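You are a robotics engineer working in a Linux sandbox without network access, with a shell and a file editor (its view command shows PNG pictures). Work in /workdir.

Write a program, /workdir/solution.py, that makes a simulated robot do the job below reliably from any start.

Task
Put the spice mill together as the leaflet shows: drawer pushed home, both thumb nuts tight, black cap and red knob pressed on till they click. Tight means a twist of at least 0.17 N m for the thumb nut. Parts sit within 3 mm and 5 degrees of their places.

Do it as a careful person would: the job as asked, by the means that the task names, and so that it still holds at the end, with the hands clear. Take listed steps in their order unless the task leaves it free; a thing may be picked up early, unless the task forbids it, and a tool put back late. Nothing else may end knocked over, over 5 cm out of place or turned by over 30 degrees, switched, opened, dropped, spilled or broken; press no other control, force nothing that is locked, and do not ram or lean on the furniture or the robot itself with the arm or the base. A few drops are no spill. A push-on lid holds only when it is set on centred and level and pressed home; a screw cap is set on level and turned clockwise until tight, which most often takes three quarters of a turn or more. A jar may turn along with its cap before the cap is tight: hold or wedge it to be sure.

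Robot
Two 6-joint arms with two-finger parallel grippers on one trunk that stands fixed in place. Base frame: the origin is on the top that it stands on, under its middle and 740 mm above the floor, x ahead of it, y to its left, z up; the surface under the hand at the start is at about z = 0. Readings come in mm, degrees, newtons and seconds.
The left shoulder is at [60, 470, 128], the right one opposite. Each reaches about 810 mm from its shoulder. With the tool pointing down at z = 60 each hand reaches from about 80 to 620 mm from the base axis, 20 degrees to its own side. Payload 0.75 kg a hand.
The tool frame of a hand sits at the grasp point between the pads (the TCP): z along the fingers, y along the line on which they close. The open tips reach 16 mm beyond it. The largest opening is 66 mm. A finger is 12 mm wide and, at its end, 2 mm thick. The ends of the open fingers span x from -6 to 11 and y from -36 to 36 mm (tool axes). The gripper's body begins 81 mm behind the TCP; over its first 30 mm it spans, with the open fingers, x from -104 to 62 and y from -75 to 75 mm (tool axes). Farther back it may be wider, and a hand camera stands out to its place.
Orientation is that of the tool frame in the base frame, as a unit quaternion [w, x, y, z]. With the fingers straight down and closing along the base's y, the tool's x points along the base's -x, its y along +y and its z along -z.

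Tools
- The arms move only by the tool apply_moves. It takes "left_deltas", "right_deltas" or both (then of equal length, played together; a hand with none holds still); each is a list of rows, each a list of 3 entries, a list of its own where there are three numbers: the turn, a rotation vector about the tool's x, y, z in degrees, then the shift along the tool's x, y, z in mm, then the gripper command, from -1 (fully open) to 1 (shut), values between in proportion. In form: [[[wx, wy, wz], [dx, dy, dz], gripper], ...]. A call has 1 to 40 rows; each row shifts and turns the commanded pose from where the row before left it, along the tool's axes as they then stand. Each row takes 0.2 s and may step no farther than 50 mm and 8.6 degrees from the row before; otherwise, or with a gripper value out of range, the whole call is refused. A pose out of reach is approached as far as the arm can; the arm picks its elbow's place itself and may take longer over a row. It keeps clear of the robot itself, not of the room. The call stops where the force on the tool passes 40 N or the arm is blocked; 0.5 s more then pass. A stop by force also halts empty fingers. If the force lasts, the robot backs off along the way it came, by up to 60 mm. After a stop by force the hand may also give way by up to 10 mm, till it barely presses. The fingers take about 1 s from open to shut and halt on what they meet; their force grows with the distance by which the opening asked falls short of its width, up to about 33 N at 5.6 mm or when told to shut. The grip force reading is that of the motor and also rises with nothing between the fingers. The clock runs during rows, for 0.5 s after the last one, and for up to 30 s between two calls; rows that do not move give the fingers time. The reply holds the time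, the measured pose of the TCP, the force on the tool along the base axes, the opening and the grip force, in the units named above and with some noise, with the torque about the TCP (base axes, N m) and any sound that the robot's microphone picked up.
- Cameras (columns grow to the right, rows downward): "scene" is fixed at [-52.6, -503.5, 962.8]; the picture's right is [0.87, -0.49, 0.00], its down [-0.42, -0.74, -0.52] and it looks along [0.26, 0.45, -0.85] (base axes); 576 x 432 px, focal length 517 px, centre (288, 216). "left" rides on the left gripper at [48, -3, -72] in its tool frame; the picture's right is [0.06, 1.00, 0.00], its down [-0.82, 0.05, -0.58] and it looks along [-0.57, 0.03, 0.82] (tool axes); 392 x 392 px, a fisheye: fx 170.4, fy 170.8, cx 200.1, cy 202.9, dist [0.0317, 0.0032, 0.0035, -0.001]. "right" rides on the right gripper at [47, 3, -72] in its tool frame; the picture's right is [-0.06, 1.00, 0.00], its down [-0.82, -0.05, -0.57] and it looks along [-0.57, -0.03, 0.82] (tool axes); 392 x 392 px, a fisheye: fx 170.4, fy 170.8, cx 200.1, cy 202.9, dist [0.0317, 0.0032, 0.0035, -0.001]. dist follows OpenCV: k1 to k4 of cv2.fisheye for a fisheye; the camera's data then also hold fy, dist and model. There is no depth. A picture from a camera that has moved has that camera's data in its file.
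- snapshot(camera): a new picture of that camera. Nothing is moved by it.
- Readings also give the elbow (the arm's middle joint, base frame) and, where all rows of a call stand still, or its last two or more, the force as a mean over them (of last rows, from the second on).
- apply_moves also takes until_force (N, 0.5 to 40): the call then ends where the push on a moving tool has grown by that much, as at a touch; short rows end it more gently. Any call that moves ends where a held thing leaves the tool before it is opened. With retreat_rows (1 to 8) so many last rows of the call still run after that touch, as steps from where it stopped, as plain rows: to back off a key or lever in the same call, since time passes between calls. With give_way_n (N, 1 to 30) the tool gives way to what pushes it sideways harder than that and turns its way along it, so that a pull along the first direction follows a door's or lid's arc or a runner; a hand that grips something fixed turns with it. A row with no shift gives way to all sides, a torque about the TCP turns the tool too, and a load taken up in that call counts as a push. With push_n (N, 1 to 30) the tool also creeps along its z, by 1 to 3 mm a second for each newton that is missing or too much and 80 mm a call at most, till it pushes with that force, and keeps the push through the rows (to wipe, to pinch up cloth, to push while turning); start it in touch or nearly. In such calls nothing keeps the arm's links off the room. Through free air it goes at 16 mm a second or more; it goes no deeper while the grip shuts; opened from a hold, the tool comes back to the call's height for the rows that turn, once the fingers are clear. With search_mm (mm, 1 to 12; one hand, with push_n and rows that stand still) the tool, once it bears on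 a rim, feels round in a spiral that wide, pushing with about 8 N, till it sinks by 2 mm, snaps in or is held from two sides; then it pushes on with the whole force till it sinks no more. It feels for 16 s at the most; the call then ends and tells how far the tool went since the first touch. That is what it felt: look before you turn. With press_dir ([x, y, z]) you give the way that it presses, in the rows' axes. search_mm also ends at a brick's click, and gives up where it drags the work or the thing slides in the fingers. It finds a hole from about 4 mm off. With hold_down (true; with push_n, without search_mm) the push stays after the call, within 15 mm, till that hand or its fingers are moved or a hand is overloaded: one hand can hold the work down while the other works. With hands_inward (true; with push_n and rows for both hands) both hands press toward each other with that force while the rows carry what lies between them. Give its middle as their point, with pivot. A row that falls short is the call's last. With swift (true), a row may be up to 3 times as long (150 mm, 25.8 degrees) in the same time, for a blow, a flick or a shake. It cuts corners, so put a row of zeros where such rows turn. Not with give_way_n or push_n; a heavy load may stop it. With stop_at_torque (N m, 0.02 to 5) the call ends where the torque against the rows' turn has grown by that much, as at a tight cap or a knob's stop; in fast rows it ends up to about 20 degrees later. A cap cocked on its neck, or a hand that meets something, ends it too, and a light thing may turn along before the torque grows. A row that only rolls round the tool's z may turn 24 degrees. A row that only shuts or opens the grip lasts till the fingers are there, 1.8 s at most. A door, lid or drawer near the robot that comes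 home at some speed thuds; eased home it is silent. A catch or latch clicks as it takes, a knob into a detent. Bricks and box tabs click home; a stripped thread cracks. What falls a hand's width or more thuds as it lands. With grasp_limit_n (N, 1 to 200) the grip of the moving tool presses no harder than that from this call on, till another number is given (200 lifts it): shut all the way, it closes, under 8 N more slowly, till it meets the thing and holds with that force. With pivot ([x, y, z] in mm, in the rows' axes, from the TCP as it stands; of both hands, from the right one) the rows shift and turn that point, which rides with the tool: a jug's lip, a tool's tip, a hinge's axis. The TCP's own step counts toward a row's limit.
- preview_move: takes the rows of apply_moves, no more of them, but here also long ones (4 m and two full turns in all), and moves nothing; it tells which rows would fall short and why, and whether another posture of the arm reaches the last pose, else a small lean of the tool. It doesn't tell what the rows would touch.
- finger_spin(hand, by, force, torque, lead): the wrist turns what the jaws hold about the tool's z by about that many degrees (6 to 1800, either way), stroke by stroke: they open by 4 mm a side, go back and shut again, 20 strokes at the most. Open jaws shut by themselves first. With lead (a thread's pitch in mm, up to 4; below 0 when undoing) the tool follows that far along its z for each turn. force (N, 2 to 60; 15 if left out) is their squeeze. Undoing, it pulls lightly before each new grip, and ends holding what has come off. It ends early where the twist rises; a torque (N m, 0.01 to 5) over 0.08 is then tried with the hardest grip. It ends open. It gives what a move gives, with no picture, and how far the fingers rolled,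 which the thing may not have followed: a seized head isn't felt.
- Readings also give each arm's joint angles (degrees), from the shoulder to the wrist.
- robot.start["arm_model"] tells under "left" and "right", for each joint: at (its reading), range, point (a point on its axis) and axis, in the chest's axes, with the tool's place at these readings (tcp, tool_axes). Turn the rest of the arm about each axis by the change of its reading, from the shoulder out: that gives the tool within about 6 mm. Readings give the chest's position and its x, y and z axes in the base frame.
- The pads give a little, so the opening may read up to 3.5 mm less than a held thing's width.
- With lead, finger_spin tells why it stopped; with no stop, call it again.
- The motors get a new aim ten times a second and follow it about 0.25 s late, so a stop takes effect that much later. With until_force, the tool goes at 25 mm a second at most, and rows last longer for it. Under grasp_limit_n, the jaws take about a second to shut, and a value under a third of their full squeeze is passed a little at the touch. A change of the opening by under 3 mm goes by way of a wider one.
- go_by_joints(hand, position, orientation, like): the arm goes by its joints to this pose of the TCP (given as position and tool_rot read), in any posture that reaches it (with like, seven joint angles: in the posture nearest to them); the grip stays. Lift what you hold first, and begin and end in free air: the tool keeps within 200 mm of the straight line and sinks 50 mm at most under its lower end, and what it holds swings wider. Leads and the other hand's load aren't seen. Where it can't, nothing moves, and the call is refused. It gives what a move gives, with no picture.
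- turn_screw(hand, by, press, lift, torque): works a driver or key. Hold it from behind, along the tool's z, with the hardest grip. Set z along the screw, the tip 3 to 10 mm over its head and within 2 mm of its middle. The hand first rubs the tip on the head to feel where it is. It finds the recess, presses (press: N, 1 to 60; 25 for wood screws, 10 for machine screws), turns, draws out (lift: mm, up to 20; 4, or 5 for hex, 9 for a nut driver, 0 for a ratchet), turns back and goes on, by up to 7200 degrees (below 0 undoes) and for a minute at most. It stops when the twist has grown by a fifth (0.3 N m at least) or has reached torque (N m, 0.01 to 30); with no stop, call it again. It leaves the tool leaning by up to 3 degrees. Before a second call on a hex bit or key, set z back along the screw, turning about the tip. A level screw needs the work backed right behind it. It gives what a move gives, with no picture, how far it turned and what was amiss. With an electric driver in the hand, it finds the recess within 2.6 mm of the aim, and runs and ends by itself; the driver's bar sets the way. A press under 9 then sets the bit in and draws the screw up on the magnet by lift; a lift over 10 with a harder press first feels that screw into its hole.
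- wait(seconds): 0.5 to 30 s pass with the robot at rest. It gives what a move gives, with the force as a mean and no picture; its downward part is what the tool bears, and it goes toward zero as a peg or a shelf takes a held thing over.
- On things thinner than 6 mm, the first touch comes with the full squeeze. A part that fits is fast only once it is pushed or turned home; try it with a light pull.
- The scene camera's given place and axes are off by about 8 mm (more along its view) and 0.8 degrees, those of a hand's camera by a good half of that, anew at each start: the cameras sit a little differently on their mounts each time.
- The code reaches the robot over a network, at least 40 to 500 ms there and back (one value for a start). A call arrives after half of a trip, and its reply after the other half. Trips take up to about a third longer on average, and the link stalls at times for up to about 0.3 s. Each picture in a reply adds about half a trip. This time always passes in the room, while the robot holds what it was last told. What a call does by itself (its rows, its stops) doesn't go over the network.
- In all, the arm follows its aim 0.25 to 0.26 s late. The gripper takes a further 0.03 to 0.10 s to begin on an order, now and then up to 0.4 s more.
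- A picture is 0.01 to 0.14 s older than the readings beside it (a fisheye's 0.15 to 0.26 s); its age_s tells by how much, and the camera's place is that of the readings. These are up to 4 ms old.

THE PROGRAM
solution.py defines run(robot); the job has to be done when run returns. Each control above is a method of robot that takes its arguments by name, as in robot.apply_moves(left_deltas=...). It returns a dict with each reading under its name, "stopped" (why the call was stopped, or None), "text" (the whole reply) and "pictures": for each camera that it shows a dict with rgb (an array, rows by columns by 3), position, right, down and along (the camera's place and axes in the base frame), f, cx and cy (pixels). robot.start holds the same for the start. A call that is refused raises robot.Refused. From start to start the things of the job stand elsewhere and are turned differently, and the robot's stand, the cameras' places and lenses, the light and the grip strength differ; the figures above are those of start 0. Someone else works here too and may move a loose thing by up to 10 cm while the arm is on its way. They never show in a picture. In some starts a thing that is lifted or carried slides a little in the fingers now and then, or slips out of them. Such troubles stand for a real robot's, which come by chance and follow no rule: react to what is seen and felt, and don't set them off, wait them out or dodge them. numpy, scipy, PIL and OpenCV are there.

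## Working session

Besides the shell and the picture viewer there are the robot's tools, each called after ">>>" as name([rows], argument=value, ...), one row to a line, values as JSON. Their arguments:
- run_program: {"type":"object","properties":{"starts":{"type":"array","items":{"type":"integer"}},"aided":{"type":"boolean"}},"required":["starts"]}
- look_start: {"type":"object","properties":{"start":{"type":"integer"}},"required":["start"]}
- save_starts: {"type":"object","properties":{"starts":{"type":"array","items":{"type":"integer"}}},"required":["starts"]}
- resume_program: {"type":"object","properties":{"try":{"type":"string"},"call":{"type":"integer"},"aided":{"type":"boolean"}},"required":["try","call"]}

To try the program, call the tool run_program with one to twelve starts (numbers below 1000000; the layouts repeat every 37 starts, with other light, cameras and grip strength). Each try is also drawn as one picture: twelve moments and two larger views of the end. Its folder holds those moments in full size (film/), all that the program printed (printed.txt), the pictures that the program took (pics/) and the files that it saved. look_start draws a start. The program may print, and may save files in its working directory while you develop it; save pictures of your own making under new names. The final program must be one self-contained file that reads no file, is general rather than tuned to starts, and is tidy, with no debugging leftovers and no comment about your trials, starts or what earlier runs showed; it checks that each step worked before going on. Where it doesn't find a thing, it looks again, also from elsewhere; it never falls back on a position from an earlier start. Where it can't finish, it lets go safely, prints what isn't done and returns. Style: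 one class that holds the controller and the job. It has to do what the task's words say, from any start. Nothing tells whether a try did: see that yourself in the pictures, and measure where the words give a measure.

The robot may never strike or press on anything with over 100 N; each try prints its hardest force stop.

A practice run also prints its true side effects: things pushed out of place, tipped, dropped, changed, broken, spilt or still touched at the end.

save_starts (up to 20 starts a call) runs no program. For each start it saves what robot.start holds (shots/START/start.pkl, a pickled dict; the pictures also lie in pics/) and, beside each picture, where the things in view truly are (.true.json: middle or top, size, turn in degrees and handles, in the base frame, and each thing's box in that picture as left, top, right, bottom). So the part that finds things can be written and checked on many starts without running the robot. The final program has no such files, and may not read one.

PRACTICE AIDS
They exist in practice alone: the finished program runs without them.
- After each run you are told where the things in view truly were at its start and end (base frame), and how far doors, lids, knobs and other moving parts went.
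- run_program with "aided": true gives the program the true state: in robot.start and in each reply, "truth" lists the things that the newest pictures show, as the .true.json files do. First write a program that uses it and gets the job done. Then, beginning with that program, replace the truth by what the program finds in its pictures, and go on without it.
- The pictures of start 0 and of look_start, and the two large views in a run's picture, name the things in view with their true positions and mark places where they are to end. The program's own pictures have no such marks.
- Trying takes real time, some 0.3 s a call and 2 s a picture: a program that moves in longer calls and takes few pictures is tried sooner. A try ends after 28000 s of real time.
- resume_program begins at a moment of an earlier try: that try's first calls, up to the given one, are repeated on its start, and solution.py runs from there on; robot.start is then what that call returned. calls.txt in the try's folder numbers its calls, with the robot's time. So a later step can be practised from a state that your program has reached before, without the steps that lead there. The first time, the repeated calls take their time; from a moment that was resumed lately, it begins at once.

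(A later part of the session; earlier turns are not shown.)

View /workdir/v/a.png

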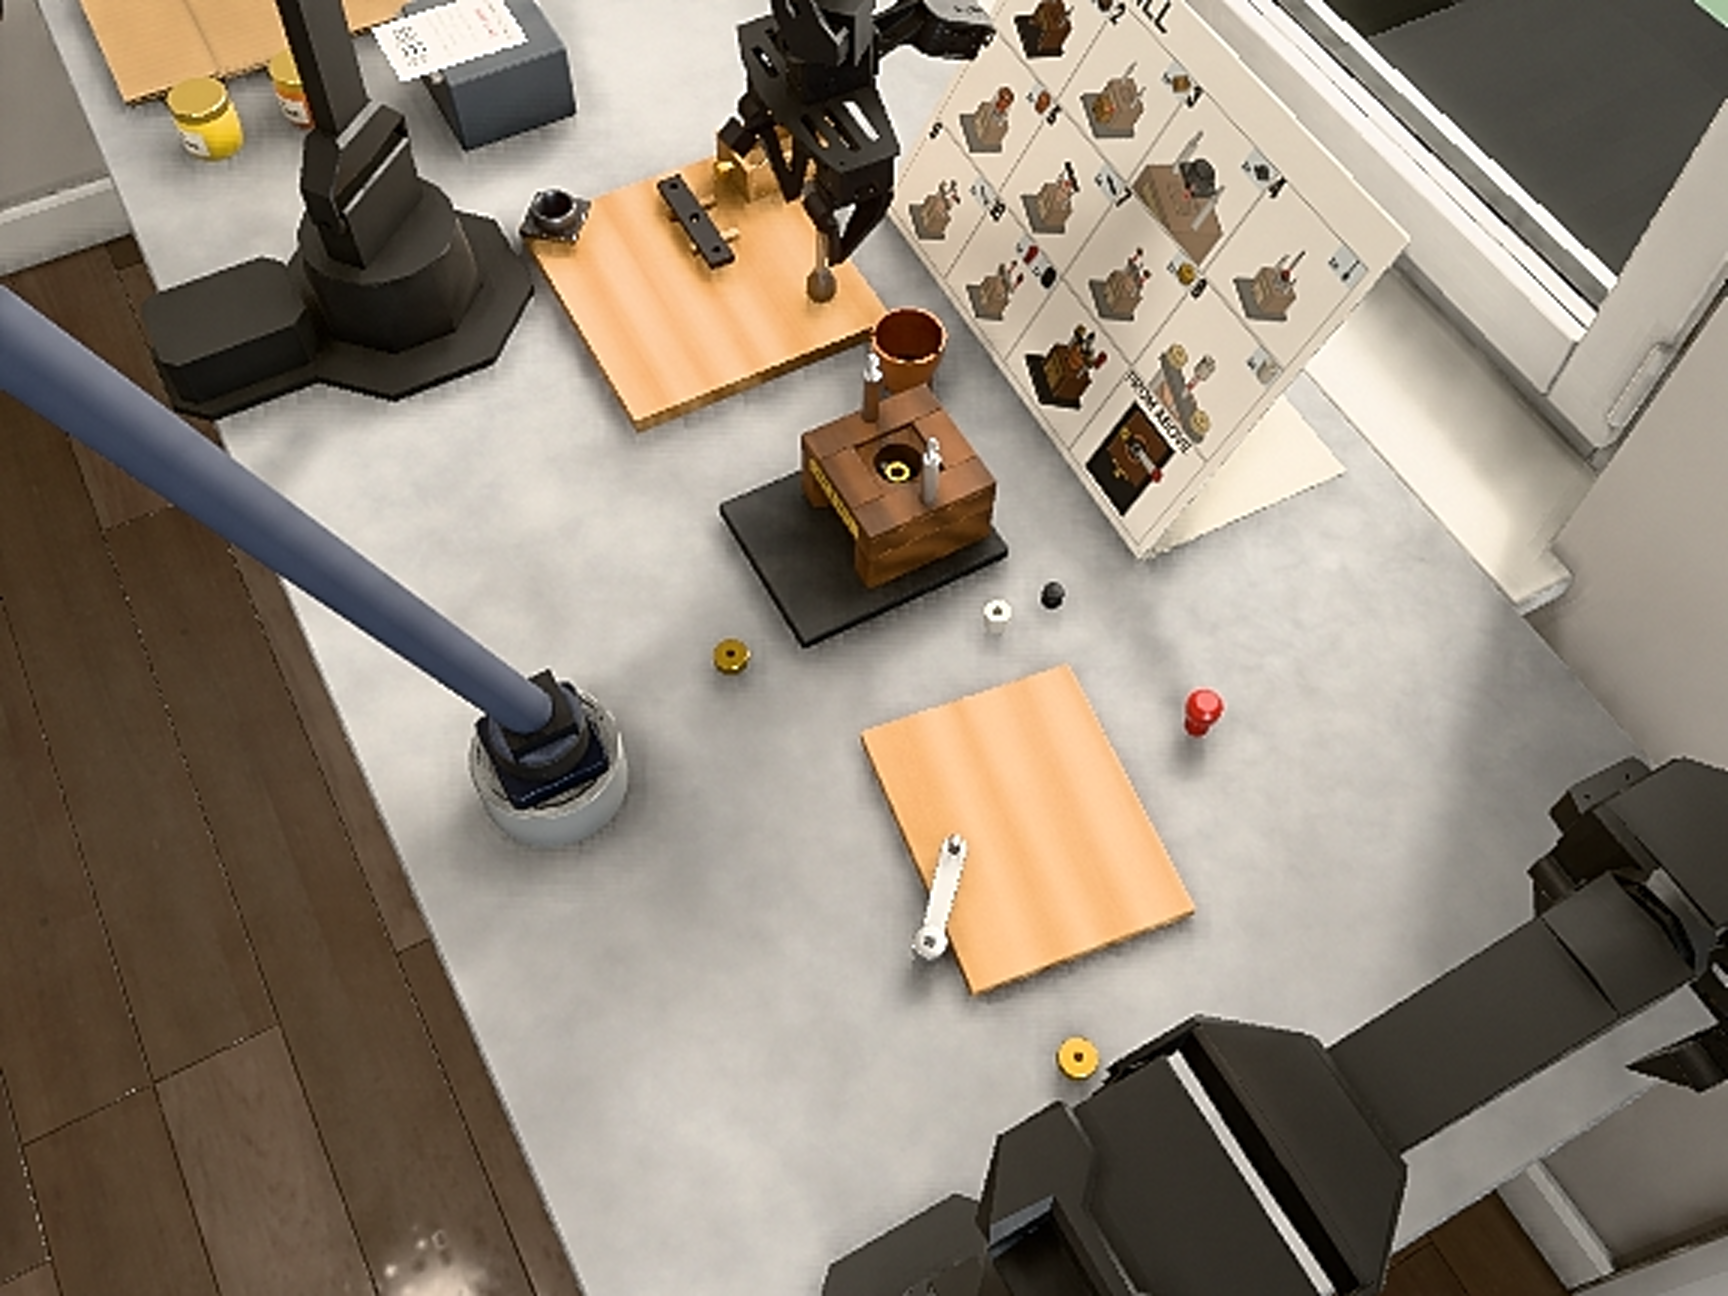

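View /workdir/v/b.png

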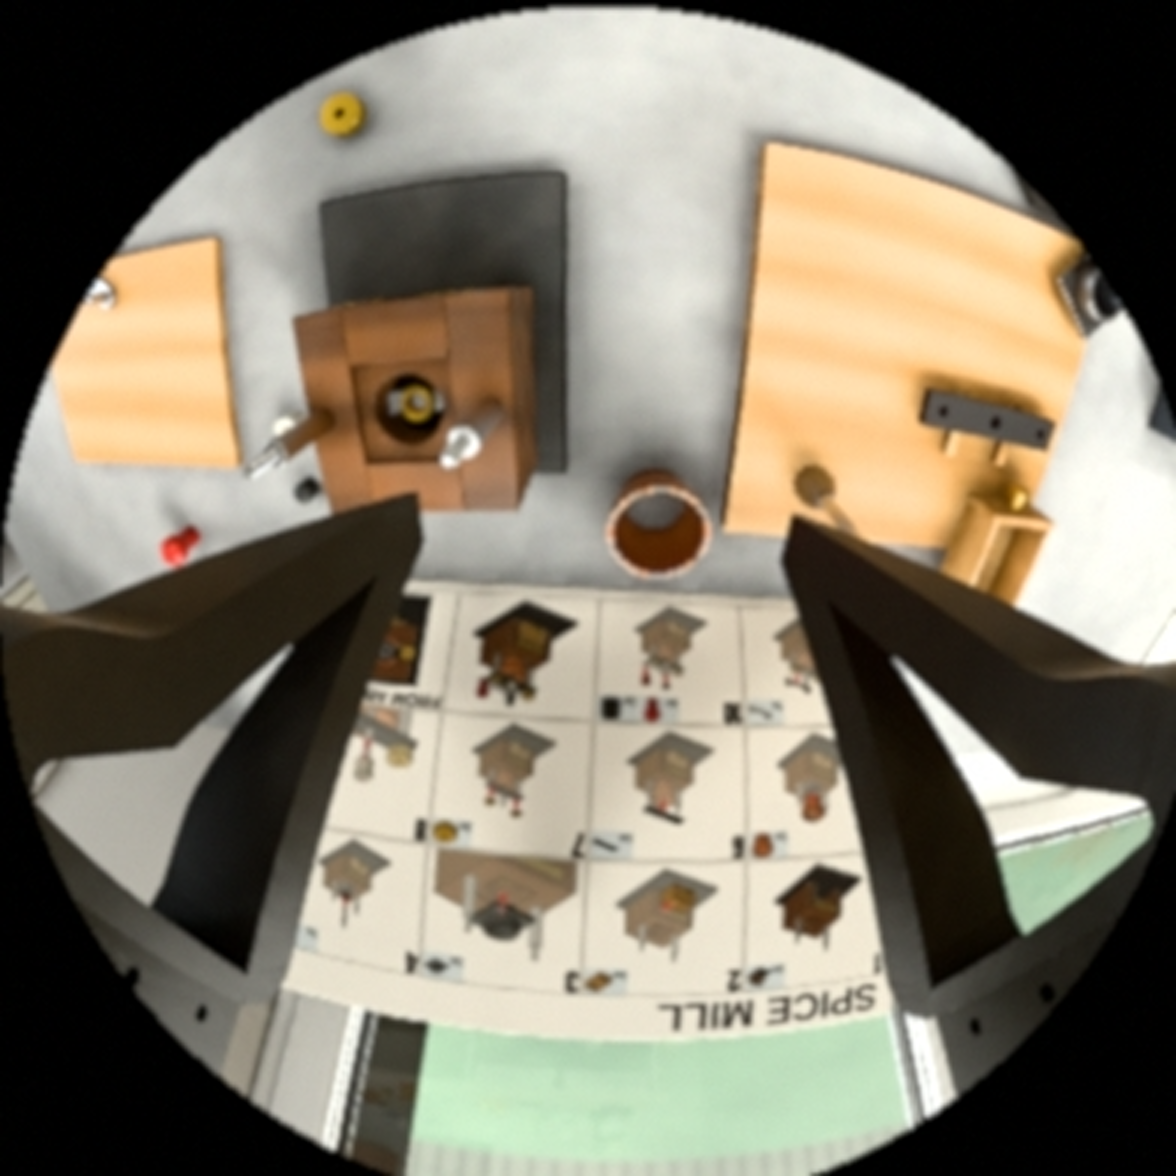

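```bash
cd /workdir; cat > tab.py <<'E'
import json,pickle,collections
import numpy as np
rows=collections.defaultdict(list)
for s in range(40):
    T={}
    for c in ['scene','left','right']:
        d=json.load(open(f'shots/{s}/pics/000_{c}.true.json'))
        for t in d['things']:
            T[(t['name'],tuple(t['centre']))]=t
    for k,t in T.items():
        rows[t['name']].append((s,t['centre'],t['yaw'],t['tilt'],t['size']))
for n,r in rows.items():
    print(n,len(r), set(tuple(x[4]) for x in r))
    print('  '+' '.join(f"{s}:({c[0]:.0f},{c[1]:.0f},{c[2]:.0f};{y:.0f}{'' if not t else ' T%d'%t})" for s,c,y,t,_ in r))
for s in range(0,40,3):
    d=pickle.load(open(f'shots/{s}/start.pkl','rb'))
    print(s,d['left_position'],d['right_position'],d['chest position'],d['pictures']['scene']['position'],d['pictures']['scene']['f'],d['pictures']['left']['f'],d['pictures']['right']['f'],d['arm_model']['left']['point'][0])
E
python3 tab.py
python3 -c "
import cv2,numpy as np
for k in range(3):
    ims=[cv2.imread(f'shots/{s}/pics/000_scene.png') for s in range(1+k*12,13+k*12)]
    cv2.imwrite(f'v/m{k}.png',np.vstack([np.hstack(ims[i*3:i*3+3]) for i in range(4)]))"
```

```text
spice mill body 40 {(140.0, 175.0, 148.0)}
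  0:(285,80,74;-90) 1:(286,80,74;94) 2:(359,20,74;43) 3:(335,35,74;151) 4:(360,-44,74;-166) 5:(200,102,74;81) 6:(268,10,74;-10) 7:(263,-43,74;49) 8:(324,14,74;-100) 9:(397,42,74;-87) 10:(331,18,74;179) 11:(350,7,74;-65) 12:(310,118,74;87) 13:(288,-14,74;144) 14:(328,-38,74;-106) 15:(306,-10,74;-12) 16:(232,82,74;-96) 17:(227,12,74;-14) 18:(348,145,74;-94) 19:(295,62,74;-91) 20:(392,140,74;-101) 21:(264,-76,74;-101) 22:(294,51,74;-73) 23:(364,22,74;-108) 24:(356,46,74;156) 25:(207,-14,74;-102) 26:(386,89,74;95) 27:(230,57,74;-55) 28:(228,44,74;-90) 29:(277,33,74;-11) 30:(329,57,74;-58) 31:(315,58,74;162) 32:(360,9,74;177) 33:(343,65,74;144) 34:(321,54,74;-105) 35:(277,57,74;-160) 36:(261,32,74;150) 37:(285,80,74;-90) 38:(286,80,74;94) 39:(359,20,74;43)
mill drawer 40 {(59.0, 111.0, 36.0)}
  0:(398,452,35;-89) 1:(138,248,26;-143 T18) 2:(228,265,34;69 T16) 3:(205,299,35;-117) 4:(190,139,26;-69 T13) 5:(202,270,35;-76) 6:(304,167,18;93) 7:(190,188,31;149 T17) 8:(290,182,30;-42 T15) 9:(231,181,35;-174) 10:(212,182,29;-158 T27) 11:(225,165,18;88) 12:(242,274,35;26) 13:(254,419,33;-144 T18) 14:(143,254,28;71 T10) 15:(472,376,32;129 T18) 16:(153,254,35;120) 17:(262,190,18;59) 18:(255,469,35;-88) 19:(262,224,30;-138 T12) 20:(200,6,18;-118) 21:(303,122,29;42 T13) 22:(267,353,35;15) 23:(203,227,30;130 T12) 24:(223,267,28;-30 T14) 25:(316,162,29;98 T25) 26:(297,250,35;-90) 27:(237,225,27;91 T20) 28:(212,260,35;142) 29:(145,236,26;-170 T17) 30:(275,287,35;-1) 31:(290,466,29;0 T12) 32:(137,246,27;-125 T20) 33:(368,225,28;93 T22) 34:(225,282,35;-152) 35:(192,275,31;-125 T16) 36:(274,356,35;-12) 37:(398,452,35;-89) 38:(138,248,26;-143 T18) 39:(228,264,34;69 T16)
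ring burr 40 {(48.0, 48.0, 26.0)}
  0:(203,471,30;139) 1:(297,216,13;-125) 2:(244,437,21;-156 T31) 3:(493,428,13;-117) 4:(236,413,17;99 T15) 5:(208,445,30;-117) 6:(178,347,13;-34) 7:(428,67,13;-22) 8:(437,166,13;113) 9:(391,472,13;1) 10:(206,309,21;50 T30) 11:(207,445,17;-56 T15) 12:(273,507,17;133 T15) 13:(211,196,17;-20 T15) 14:(459,296,13;43) 15:(362,167,30;141) 16:(269,210,13;115) 17:(388,442,13;105) 18:(183,244,13;97) 19:(131,245,13;104) 20:(212,504,17;59 T15) 21:(501,300,13;101) 22:(456,172,13;18) 23:(321,206,30;-100) 24:(188,432,13;167) 25:(449,414,17;-34 T15) 26:(186,247,13;47) 27:(76,326,13;28) 28:(235,456,17;50 T15) 29:(362,521,13;82) 30:(238,459,13;3) 31:(176,386,13;7) 32:(289,203,13;37) 33:(411,468,30;41) 34:(195,425,17;-126 T15) 35:(493,390,13;180) 36:(182,419,13;4) 37:(203,471,30;139) 38:(297,216,13;-125) 39:(244,436,21;-156 T31)
burr spindle 40 {(26.0, 26.0, 121.0)}
  0:(365,300,67;-90) 1:(365,300,67;-90) 2:(421,241,67;-100) 3:(350,216,67;-95) 4:(416,189,67;-95) 5:(384,286,67;-90) 6:(415,250,67;-90) 7:(393,180,67;-97) 8:(415,250,67;-90) 9:(401,230,67;-87) 10:(415,239,67;-90) 11:(415,250,67;-90) 12:(370,293,67;-93) 13:(420,221,67;-90) 14:(366,222,67;-99) 15:(442,192,67;-84) 16:(315,300,67;-90) 17:(315,300,67;-90) 18:(415,300,67;-90) 19:(379,283,67;-97) 20:(415,300,67;-90) 21:(415,200,67;-90) 22:(415,250,67;-90) 23:(415,200,67;-90) 24:(442,247,67;-87) 25:(413,242,67;-82) 26:(415,250,67;-90) 27:(315,300,67;-90) 28:(394,240,67;-92) 29:(365,300,67;-90) 30:(415,242,67;-87) 31:(415,250,67;-90) 32:(365,300,67;-90) 33:(406,297,67;-89) 34:(407,246,67;-89) 35:(398,297,67;-95) 36:(415,213,67;-91) 37:(365,300,67;-90) 38:(365,300,67;-90) 39:(421,241,67;-100)
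copper hopper 40 {(58.0, 58.0, 46.0)}
  0:(393,205,23;-131) 1:(404,440,40;-131) 2:(469,318,40;115) 3:(228,449,23;-2) 4:(309,118,23;152) 5:(431,494,30;-15 T24) 6:(440,166,23;-178) 7:(479,352,30;-116 T24) 8:(449,330,40;164) 9:(486,340,26;100 T78) 10:(337,231,40;138) 11:(196,358,23;166) 12:(127,271,23;-146) 13:(202,324,27;51 T78) 14:(294,101,23;105) 15:(214,282,23;-71) 16:(392,414,27;102 T78) 17:(217,518,23;-98) 18:(480,497,23;-13) 19:(361,503,30;-6 T23) 20:(395,531,23;92) 21:(198,354,23;76) 22:(491,406,23;-58) 23:(262,427,23;-57) 24:(350,476,23;91) 25:(396,319,40;100) 26:(294,355,40;-14) 27:(327,522,23;-60) 28:(414,126,23;60) 29:(339,202,23;73) 30:(468,451,23;163) 31:(238,253,40;-92) 32:(200,471,40;-53) 33:(219,350,40;104) 34:(501,378,23;156) 35:(388,519,23;47) 36:(489,360,23;154) 37:(393,205,23;-131) 38:(404,440,40;-131) 39:(469,318,40;115)
mill bridge 40 {(108.0, 22.0, 8.0)}
  0:(305,413,29;-90) 1:(305,413,29;-90) 2:(381,363,29;-100) 3:(300,334,29;-95) 4:(367,307,29;-95) 5:(325,399,29;-90) 6:(355,363,29;-90) 7:(347,299,29;-97) 8:(355,363,29;-90) 9:(335,339,29;-87) 10:(354,352,29;-90) 11:(355,363,29;-90) 12:(316,409,29;-93) 13:(359,333,29;-90) 14:(324,342,29;-99) 15:(371,298,29;-84) 16:(255,413,29;-90) 17:(255,413,29;-90) 18:(355,413,29;-90) 19:(333,402,29;-97) 20:(355,413,29;-90) 21:(355,313,29;-90) 22:(355,363,29;-90) 23:(355,313,29;-90) 24:(375,356,29;-87) 25:(338,346,29;-82) 26:(355,363,29;-90) 27:(255,413,29;-90) 28:(339,355,29;-92) 29:(305,413,29;-90) 30:(350,352,29;-87) 31:(355,363,29;-90) 32:(305,413,29;-90) 33:(345,409,29;-89) 34:(345,358,29;-89) 35:(347,414,29;-95) 36:(357,327,29;-91) 37:(305,413,29;-90) 38:(305,413,29;-90) 39:(381,363,29;-100)
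spacer collar 40 {(18.0, 18.0, 18.0)}
  0:(334,-34,9;-78) 1:(324,-323,19;37) 2:(278,-388,19;-121) 3:(180,-135,9;-168) 4:(292,-290,19;51) 5:(355,-207,19;140) 6:(474,-119,9;177) 7:(472,-428,9;3) 8:(419,-298,19;-118) 9:(219,-366,9;-164) 10:(465,-294,9;-52) 11:(305,-128,9;-146) 12:(223,-227,9;150) 13:(483,-134,9;-23) 14:(424,-389,9;13) 15:(318,-432,9;90) 16:(194,-277,19;-31) 17:(275,-354,9;147) 18:(197,-177,9;69) 19:(239,-193,19;-160) 20:(338,-87,9;158) 21:(228,-278,9;134) 22:(281,-149,9;108) 23:(463,-405,8;-86 T90) 24:(452,-222,9;119) 25:(389,-219,19;-14) 26:(238,-137,9;80) 27:(107,-171,9;-95) 28:(457,-74,9;169) 29:(291,-361,9;175) 30:(258,-119,9;-101) 31:(263,-129,9;105) 32:(411,-330,9;-81) 33:(184,86,9;-77) 34:(476,-323,9;73) 35:(488,-173,9;152) 36:(160,-264,9;-87) 37:(334,-34,9;-78) 38:(324,-323,19;37) 39:(278,-388,19;-121)
mill crank 39 {(90.0, 21.0, 21.0)}
  0:(187,-205,21;46) 1:(407,-194,11;81) 2:(303,-125,11;-178) 3:(444,-324,17;-22 T9) 4:(444,-425,17;162 T9) 5:(296,-104,11;-21) 6:(290,-194,21;-103) 7:(351,-321,21;-166) 8:(196,-133,11;-79) 9:(354,-100,11;-90) 10:(349,-402,11;151) 11:(245,-403,11;-32) 12:(358,-314,21;52) 13:(407,-356,18;-107 T11) 14:(144,-75,11;-166) 16:(150,-139,21;178) 17:(371,1,11;-79) 18:(381,-145,21;-33) 19:(164,-209,11;-143) 20:(409,-322,11;34) 21:(311,-418,16;-128 T8) 22:(343,-407,11;-180) 23:(223,-84,11;90) 24:(226,-321,11;-114) 25:(406,-100,11;-93) 26:(311,-172,17;-9 T28) 27:(316,-124,21;-100) 28:(336,-253,21;105) 29:(357,-282,21;-151) 30:(460,-164,16;-106 T15) 31:(366,-323,21;-12) 32:(164,-123,11;81) 33:(471,-351,11;-133) 34:(201,-187,11;10) 35:(211,-228,11;36) 36:(440,-109,11;131) 37:(187,-205,21;46) 38:(407,-194,11;81) 39:(303,-125,11;-178)
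thumb nut 80 {(25.0, 25.0, 14.0)}
  0:(148,27,7;-177) 0:(210,-335,7;-109) 1:(246,-276,17;-117) 1:(431,-288,7;-7) 2:(445,-383,7;18) 2:(450,-332,7;102) 3:(336,-221,17;-152) 3:(272,-390,7;-161) 4:(320,-187,7;-147) 4:(471,-313,7;-81) 5:(398,-334,7;-22) 5:(420,-279,12;101 T90) 6:(467,-199,7;-145) 6:(340,-420,7;24) 7:(326,-267,17;-103) 7:(505,-263,7;-16) 8:(231,-354,7;-115) 8:(214,-232,7;59) 9:(192,-225,7;13) 9:(448,-371,7;-144) 10:(449,-139,7;164) 10:(326,-120,12;-166 T90) 11:(267,-250,17;19) 11:(325,-418,7;-163) 12:(284,-72,7;33) 12:(134,-47,7;108) 13:(428,-164,7;-20) 13:(242,-388,7;94) 14:(378,-302,12;-43 T64) 14:(429,-316,7;20) 15:(235,-439,7;50) 15:(204,-266,12;52 T66) 16:(368,-37,7;-133) 16:(290,-32,7;69) 17:(89,-13,7;-176) 17:(233,-250,17;148) 18:(486,-188,7;34) 18:(209,21,7;-106) 19:(128,131,7;-34) 19:(343,-358,7;-97 T180) 20:(206,-118,7;147) 20:(453,-236,7;-163) 21:(477,-105,7;-178) 21:(455,-263,7;-138) 22:(226,-338,7;-167) 22:(307,-109,7;104) 23:(375,-134,7;104) 23:(220,-276,7;83) 24:(209,-224,7;22) 24:(309,-386,7;99) 25:(252,-166,11;143 T54) 25:(448,-92,7;-21) 26:(243,-286,7;51) 26:(337,-378,17;-49) 27:(359,-304,7;-124) 27:(262,-350,7;-110) 28:(205,-232,17;-154) 28:(305,-347,17;34) 29:(163,58,7;91) 29:(444,-203,7;152) 30:(179,57,7;-135) 30:(477,-56,7;-158) 31:(208,-111,7;155) 31:(345,-383,7;-79) 32:(238,60,7;-113) 32:(310,-335,7;179) 33:(350,-164,17;133) 33:(369,-89,7;-167) 34:(208,-250,7;-36) 34:(485,-231,7;67) 35:(467,58,7;-28) 35:(442,-331,7;177) 36:(184,-171,7;24) 36:(429,-196,12;-153 T60) 37:(148,27,7;-177) 37:(210,-335,7;-109) 38:(246,-276,17;-117) 38:(431,-288,7;-7) 39:(445,-383,7;17) 39:(450,-332,7;102)
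spindle cap 40 {(16.0, 16.0, 16.0)}
  0:(381,-36,8;-38) 1:(163,-231,8;120) 2:(172,-158,8;-88) 3:(312,-133,8;-166) 4:(289,-338,18;-99) 5:(178,-229,8;110) 6:(380,-111,8;80) 7:(465,-277,8;3) 8:(457,-230,8;125) 9:(210,-145,8;-103) 10:(198,2,8;162) 11:(448,-223,8;-101) 12:(228,-77,8;-103) 13:(436,-232,8;-91) 14:(324,-234,18;-144) 15:(276,-369,18;-66) 16:(239,-189,18;172) 17:(237,-357,8;146) 18:(272,-190,18;-53) 19:(234,-77,8;-58) 20:(394,-8,8;63) 21:(383,-427,8;-38) 22:(465,-291,8;-10) 23:(323,-422,18;179) 24:(179,37,8;52) 25:(324,-409,8;168) 26:(172,-5,8;150) 27:(246,-91,8;-82) 28:(422,-343,8;15) 29:(266,-161,18;-166) 30:(204,-321,8;-93) 31:(314,-120,8;-22) 32:(257,14,8;48) 33:(300,-90,8;-89) 34:(447,-393,8;127) 35:(445,-164,8;115) 36:(484,-291,8;-125) 37:(381,-36,8;-38) 38:(163,-231,8;121) 39:(172,-158,8;-88)
crank knob 40 {(25.0, 24.0, 36.0)}
  0:(415,-173,18;-148) 1:(169,-151,18;-22) 2:(142,-224,11;-140 T82) 3:(200,-175,18;9) 4:(217,-196,18;-25) 5:(186,-344,18;149) 6:(433,-342,18;-149) 7:(221,-282,18;-147) 8:(278,-437,18;178) 9:(225,-306,18;72) 10:(142,-246,18;-70) 11:(292,-300,28;13) 12:(105,-182,18;-91) 13:(203,-211,18;-12) 14:(154,-183,18;103) 15:(429,-232,18;-169) 16:(338,-131,18;44) 17:(297,-148,28;-158) 18:(463,29,18;29) 19:(432,41,18;24) 20:(389,-423,18;-122) 21:(219,-374,18;153) 22:(83,-180,18;126) 23:(204,-393,18;-47) 24:(475,-374,18;-93) 25:(181,-248,18;66) 26:(350,-95,18;133) 27:(115,-263,18;-88) 28:(419,-121,18;-123) 29:(184,-363,18;-128) 30:(394,-98,18;130) 31:(439,-86,18;1) 32:(163,-206,18;-168) 33:(238,-153,18;-102) 34:(308,-262,28;54) 35:(212,-85,18;52) 36:(247,-394,18;-143) 37:(415,-173,18;-148) 38:(169,-150,18;-22) 39:(142,-225,11;-140 T82)
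spice mill leaflet 38 {(420.0, 193.0, 265.0)}
  0:(557,169,133;-91) 1:(541,92,133;-85) 2:(609,7,133;-89) 3:(595,123,133;-87) 4:(616,-22,133;-90) 5:(548,88,133;-89) 6:(617,144,133;-89) 7:(581,3,133;-87) 8:(612,-3,133;-87) 9:(618,117,133;-90) 10:(606,37,133;-87) 11:(592,-46,133;-90) 12:(537,131,133;-91) 13:(610,17,133;-90) 14:(556,34,133;-91) 16:(514,59,133;-89) 17:(513,99,133;-90) 18:(609,123,133;-89) 19:(565,77,133;-89) 20:(619,122,133;-90) 21:(615,-18,133;-90) 22:(611,6,133;-91) 23:(591,-4,133;-88) 24:(607,-80,133;-87) 25:(602,-17,133;-85) 26:(605,17,133;-86) 27:(488,130,133;-89) 28:(602,35,133;-92) 29:(540,49,133;-85) 30:(605,30,133;-90) 31:(590,67,133;-91) 33:(573,151,133;-87) 34:(608,99,133;-90) 35:(606,79,133;-91) 36:(606,-8,133;-93) 37:(557,169,133;-91) 38:(541,93,133;-85) 39:(609,7,133;-89)
mill works board 39 {(240.0, 230.0, 24.0)}
  0:(290,370,12;-90) 1:(290,370,12;-90) 2:(359,323,12;-100) 3:(281,293,12;-95) 4:(348,266,12;-95) 5:(310,356,12;-90) 6:(340,320,12;-90) 7:(327,258,12;-97) 8:(340,320,12;-90) 9:(322,296,12;-87) 10:(339,309,12;-90) 11:(340,320,12;-90) 12:(299,366,12;-93) 13:(345,290,12;-90) 14:(302,302,12;-99) 15:(360,253,12;-84) 16:(240,370,12;-90) 17:(240,370,12;-90) 18:(340,370,12;-90) 19:(312,361,12;-97) 20:(340,370,12;-90) 21:(340,270,12;-90) 22:(340,320,12;-90) 23:(340,270,12;-90) 24:(363,312,12;-87) 25:(329,301,12;-82) 26:(340,320,12;-90) 27:(240,370,12;-90) 28:(322,313,12;-92) 29:(290,370,12;-90) 30:(337,308,12;-87) 31:(340,320,12;-90) 33:(330,366,12;-89) 34:(331,315,12;-89) 35:(329,373,12;-95) 36:(341,284,12;-91) 37:(290,370,12;-90) 38:(290,370,12;-90) 39:(359,323,12;-100)
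mill crank board 40 {(200.0, 160.0, 10.0)}
  0:(266,-180,5;-98) 1:(292,-225,5;-90) 2:(299,-292,5;-103) 3:(340,-260,5;-90) 4:(340,-310,5;-90) 5:(320,-229,5;-83) 6:(314,-250,5;-84) 7:(339,-326,5;-88) 8:(340,-260,5;-90) 9:(340,-260,5;-90) 10:(319,-243,5;-83) 11:(340,-260,5;-90) 12:(345,-232,5;-86) 13:(335,-247,5;-87) 14:(292,-260,5;-91) 15:(296,-296,5;-82) 16:(197,-209,5;-125) 17:(240,-210,5;-90) 18:(344,-191,5;-88) 19:(299,-227,5;-85) 20:(298,-233,5;-87) 21:(355,-288,5;-94) 22:(341,-261,5;-92) 23:(356,-354,5;-87) 24:(340,-260,5;-90) 25:(340,-260,5;-90) 26:(342,-280,5;-90) 27:(240,-210,5;-90) 28:(285,-255,5;-77) 29:(290,-210,5;-90) 30:(371,-272,5;-85) 31:(340,-260,5;-90) 32:(306,-204,5;-89) 33:(361,-233,5;-91) 34:(340,-260,5;-90) 35:(332,-210,5;-91) 36:(341,-244,5;-90) 37:(266,-180,5;-98) 38:(292,-225,5;-90) 39:(299,-292,5;-103)
shipping label 3 {(76.0, 114.0, 0.0)}
  15:(245,570,75;-90) 18:(245,670,75;-90) 32:(195,670,75;-90)
label feeder 2 {(120.0, 118.0, 75.0)}
  15:(271,570,38;-90) 32:(221,670,38;-90)
marmalade jar 2 {(51.0, 50.0, 52.0)}
  15:(120,625,26;-90) 32:(70,725,26;-90)
0 [301.9, 184.4, 242.1] [395.7, -470.0, 234.7] [0.0, -0.1, 128.2] [ -52.6 -503.5  962.8] 517.0 170.4 170.4 [60.0, 470.0, -48.0]
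3 [347.1, 62.2, 240.9] [331.0, -254.9, 263.7] [0.0, 0.0, 128.0] [  -6.2  -37.  1118.3] 546.0 170.4 170.4 [60.0, 470.0, -48.0]
6 [335.8, 107.1, 241.5] [294.5, -195.7, 298.6] [-0.0, -0.1, 127.8] [ -54.2   72.9 1046.4] 499.3 170.4 170.4 [60.0, 470.0, -48.0]
9 [348.3, 53.2, 240.6] [281.6, -213.7, 313.6] [-0.0, -0.0, 127.9] [  57.6  227.3 1130.5] 441.1 170.4 170.4 [60.0, 470.0, -48.0]
12 [309.0, 170.5, 242.9] [348.6, -56.5, 241.7] [0.0, -0.1, 128.0] [-372.5 -545.   700.2] 593.5 170.4 170.4 [60.0, 470.0, -48.0]
15 [300.6, 470.0, 317.9] [285.7, -208.6, 321.8] [0.1, -0.1, 128.1] [4.0000e-01 1.2820e+02 1.1651e+03] 454.4 170.4 170.4 [60.0, 470.0, -48.0]
18 [393.4, 321.4, 242.7] [288.6, -15.7, 241.5] [0.1, 0.1, 128.0] [  64.1  127.3 1115.2] 560.7 170.4 170.4 [60.0, 470.0, -48.0]
21 [349.3, 50.3, 241.6] [339.2, -243.5, 243.8] [-0.2, -0.0, 127.9] [  92.7 -873.7  500.9] 583.9 170.4 170.4 [60.0, 470.0, -48.0]
24 [335.8, 106.6, 241.9] [305.3, -178.2, 242.8] [-0.0, 0.2, 128.0] [  96.3 -459.9  974.1] 469.5 170.4 170.4 [60.0, 470.0, -48.0]
27 [324.2, 138.6, 242.3] [309.7, -169.5, 242.7] [0.0, -0.0, 128.2] [-215.5  -86.1 1079.3] 593.5 170.4 170.4 [60.0, 470.0, -48.0]
30 [306.2, 175.8, 243.0] [283.5, -55.7, 282.8] [0.1, -0.1, 128.1] [  64.8  351.7 1043.9] 555.9 170.4 170.4 [60.0, 470.0, -48.0]
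33 [336.1, 248.1, 243.1] [351.1, -43.2, 235.1] [0.1, 0.1, 128.0] [-327.7  616.3  815.9] 593.5 170.4 170.4 [60.0, 470.0, -48.0]
36 [341.1, 89.4, 241.4] [304.6, -179.4, 263.2] [-0.1, 0.2, 128.0] [  91.5  256.8 1067.7] 536.3 170.4 170.4 [60.0, 470.0, -48.0]
39 [348.9, 49.8, 240.9] [304.2, -179.2, 243.3] [0.2, 0.0, 128.0] [-127.1  -63.9 1428.7] 593.5 170.4 170.4 [60.0, 470.0, -48.0]
```

View /workdir/v/m0.png

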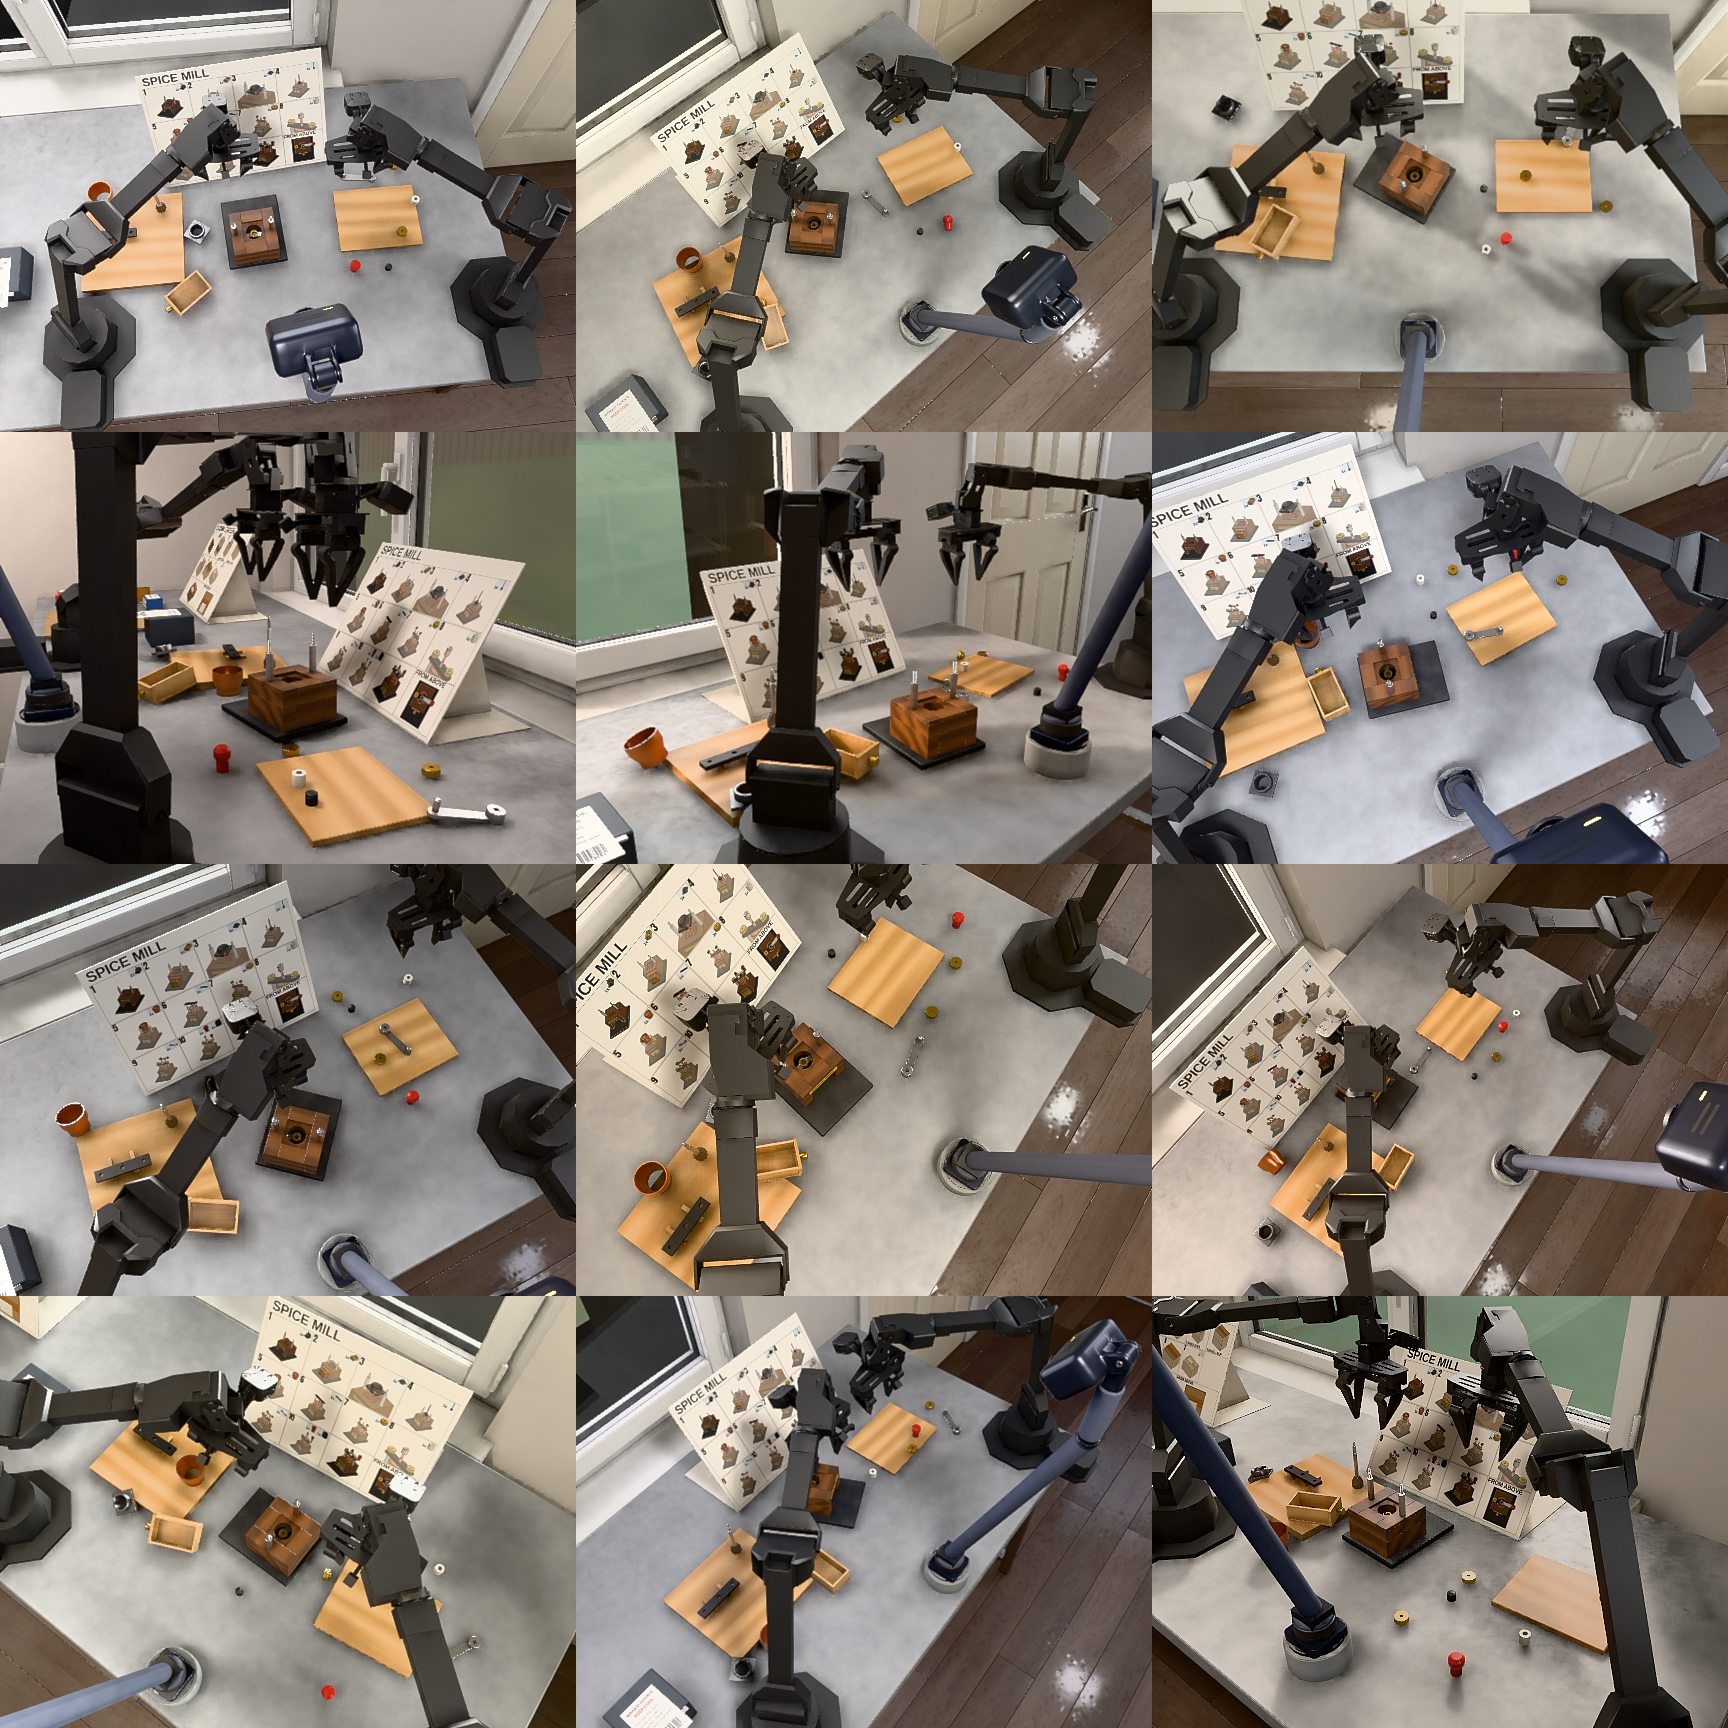

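>>> look_start(start=4)

```text
t: 0.0
left_position: [349.4, 47.9, 241.1]
left_tool_rot: [-0.005, 0.003, 1.0, 0.008]
left_wrist_force: [1.0, -0.9, 0.5]
left_wrist_torque: [0.02, 0.07, -0.01]
left_width: 66.1
left_grasp_force: 0.2
left_joint angles: [55.6, 42.0, 0.0, 22.3, 0.0, 116.8, 55.2]
left_elbow: [198.9, 265.2, 310.4]
right_position: [349.6, -228.2, 243.8]
right_tool_rot: [-0.004, -0.002, 1.0, -0.003]
right_wrist_force: [-0.1, 0.0, 0.5]
right_wrist_torque: [0.01, 0.02, -0.02]
right_width: 65.8
right_grasp_force: 0.2
right_joint angles: [39.9, 4.0, 0.0, 82.1, 0.0, 94.6, 39.6]
right_elbow: [123.1, -415.2, 423.6]
chest position: [0.0, -0.1, 128.2]
chest axes: [[1.0, 0.0, 0.0], [0.0, 1.0, 0.0], [0.0, 0.0, 1.0]]
pictures: runs/003_start4/pics/000_scene.png, runs/003_start4/pics/000_right.png, runs/003_start4/pics/000_left.png
```

```bash
cd /workdir; ls; python3 -c "
import cv2,numpy as np
im=cv2.imread('shots/4/pics/000_scene.png')[90:330,130:540]; cv2.imwrite('v/a.png',cv2.resize(im,None,fx=4,fy=4,interpolation=cv2.INTER_CUBIC))
"
```

```text
pics
runs
shots
start0
tab.py
v
```

View /workdir/v/a.png

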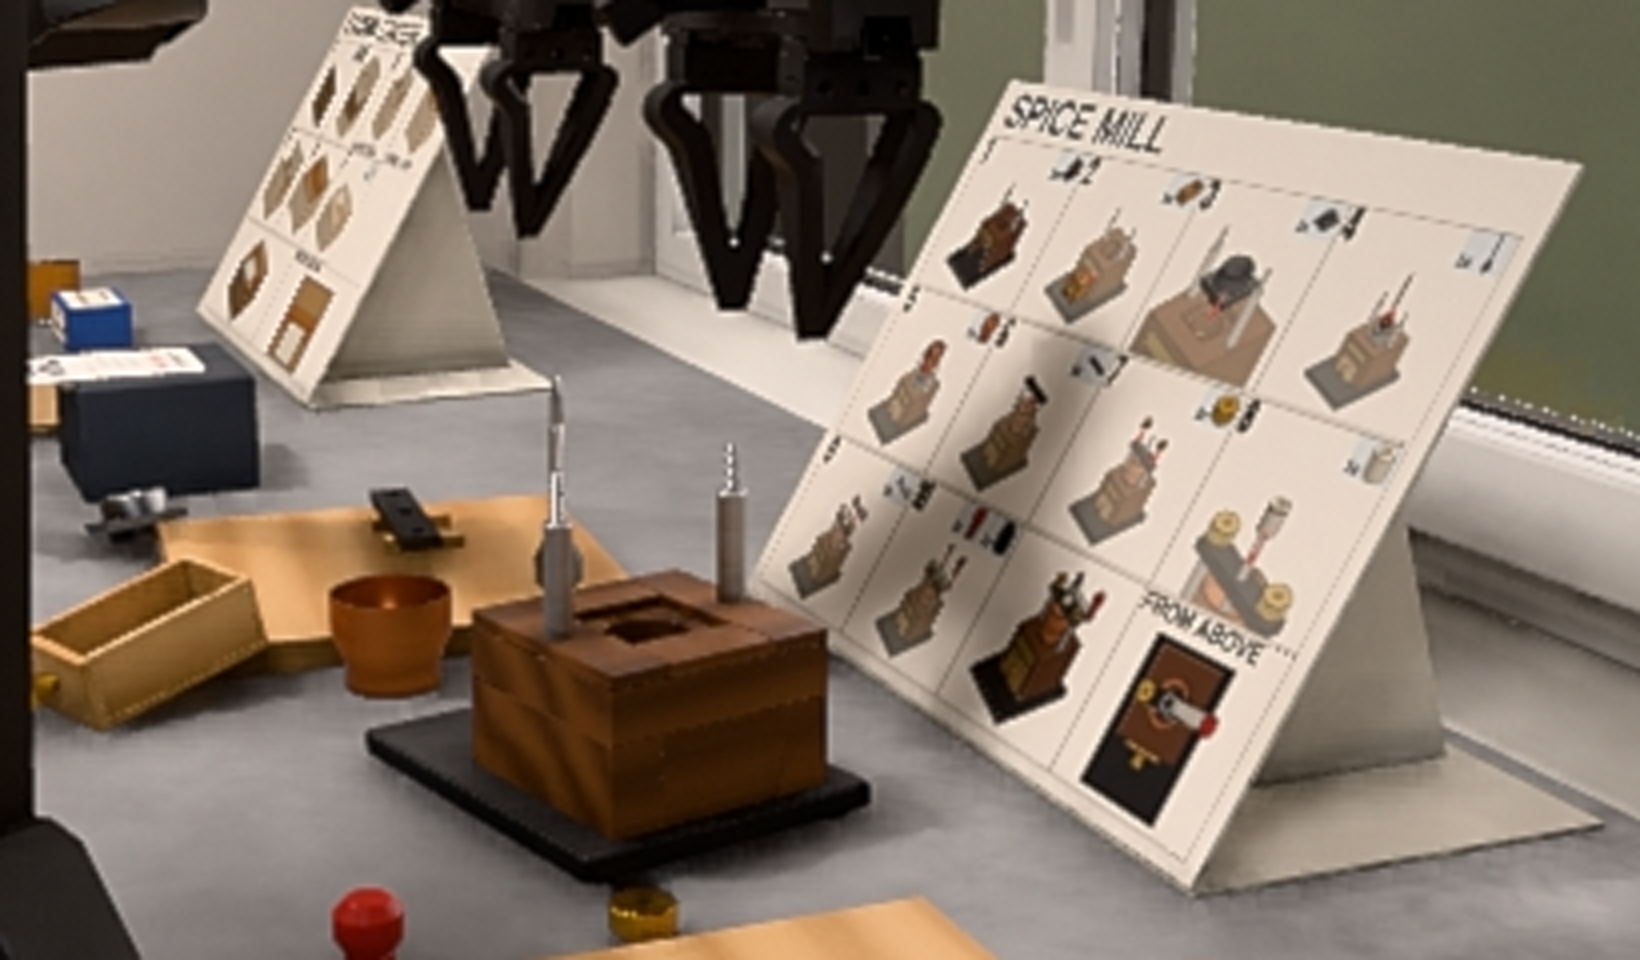

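View /workdir/runs/003_start4/pics/000_scene.png

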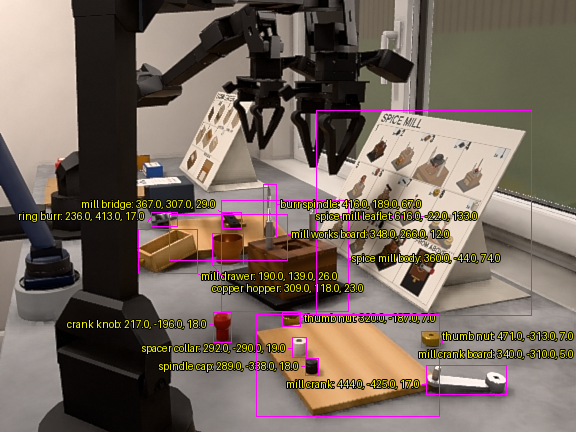

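```bash
cd /workdir; ls -R runs; which gcc g++ cc clang tcc; python3 --version; python3 -c "
import pkgutil
print([m.name for m in pkgutil.iter_modules() if 'site-packages' in str(m.module_finder) or 'dist-packages' in str(m.module_finder)])"; lscpu | head -30; df -h /workdir
```

```text
runs:
003_start4

runs/003_start4:
pics

runs/003_start4/pics:
000_left.json
000_left.png
000_right.json
000_right.png
000_scene.json
000_scene.png
Python 3.13.15
['OpenGL', 'PIL', 'absl', 'etils', 'fsspec', 'glfw', 'importlib_resources', 'mujoco', 'numpy', 'scipy', 'typing_extensions', 'zipp']
Filesystem      Size  Used Avail Use% Mounted on
/dev/vda        252G  1.5G   80G   2% /which: no gcc in (/usr/local/sbin:/usr/local/bin:/usr/sbin:/usr/bin:/sbin:/bin)
which: no g++ in (/usr/local/sbin:/usr/local/bin:/usr/sbin:/usr/bin:/sbin:/bin)
which: no cc in (/usr/local/sbin:/usr/local/bin:/usr/sbin:/usr/bin:/sbin:/bin)
which: no clang in (/usr/local/sbin:/usr/local/bin:/usr/sbin:/usr/bin:/sbin:/bin)
which: no tcc in (/usr/local/sbin:/usr/local/bin:/usr/sbin:/usr/bin:/sbin:/bin)
bash: lscpu: command not found
```

```bash
cd /workdir; cat > solution.py <<'E'
import numpy as np, os, sys, time
def show(r,tag):
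    print('==',tag, r['stopped'], list(r['pictures']), [k for k in r if k not in ('text','pictures')])
    print(r['text'][:1500])
def run(robot):
    print(os.getcwd(), os.listdir('.'), sys.version, os.cpu_count())
    print([a for a in dir(robot) if not a.startswith('_')])
    print(robot.start['truth'] if 'truth' in robot.start else None)
    Z=[[0,0,0],[0,0,0],-1]
    r=robot.apply_moves(right_deltas=[Z]); show(r,'zero')
    for i in range(3):
        r=robot.apply_moves(right_deltas=[Z]); print(r['t'],r['right_position'],r['right_tool_rot'])
    r=robot.apply_moves(right_deltas=[[[0,0,0],[0,25,0],-1]]*4); print('y+100',r['t'],r['right_position'],r['right_tool_rot'])
    for i in range(2):
        r=robot.apply_moves(right_deltas=[Z]); print(r['t'],r['right_position'],r['right_tool_rot'])
    for i in range(6):
        r=robot.apply_moves(right_deltas=[[[0,0,0],[0,1,0],-1]]); print('y+1',r['t'],r['right_position'],r['right_tool_rot'],r['right_wrist_force'])
    for i in range(6):
        r=robot.apply_moves(right_deltas=[[[0,0,0],[0,-1,0],-1]]); print('y-1',r['t'],r['right_position'],r['right_tool_rot'],r['right_wrist_force'])
    for i in range(6):
        r=robot.apply_moves(right_deltas=[[[0,0,0],[1,0,0],-1]]); print('x+1',r['t'],r['right_position'],r['right_tool_rot'],r['right_wrist_force'])
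    for i in range(6):
        r=robot.apply_moves(right_deltas=[[[0,0,0],[0,0,1],-1]]); print('z+1',r['t'],r['right_position'],r['right_tool_rot'],r['right_wrist_force'])
    r=robot.snapshot(camera='right'); show(r,'snap')
    r=robot.preview_move(right_deltas=[[[0,0,0],[-400,0,0],-1]]); show(r,'prev')
    r=robot.wait(seconds=0.5); show(r,'wait')
    for g in (-0.5,0,0.5,0.8,1,-1):
        r=robot.apply_moves(right_deltas=[[[0,0,0],[0,0,0],g]]); print('g',g,r['t'],r['right_width'],r['right_grasp_force'])
E
```

```text
(no output)
```

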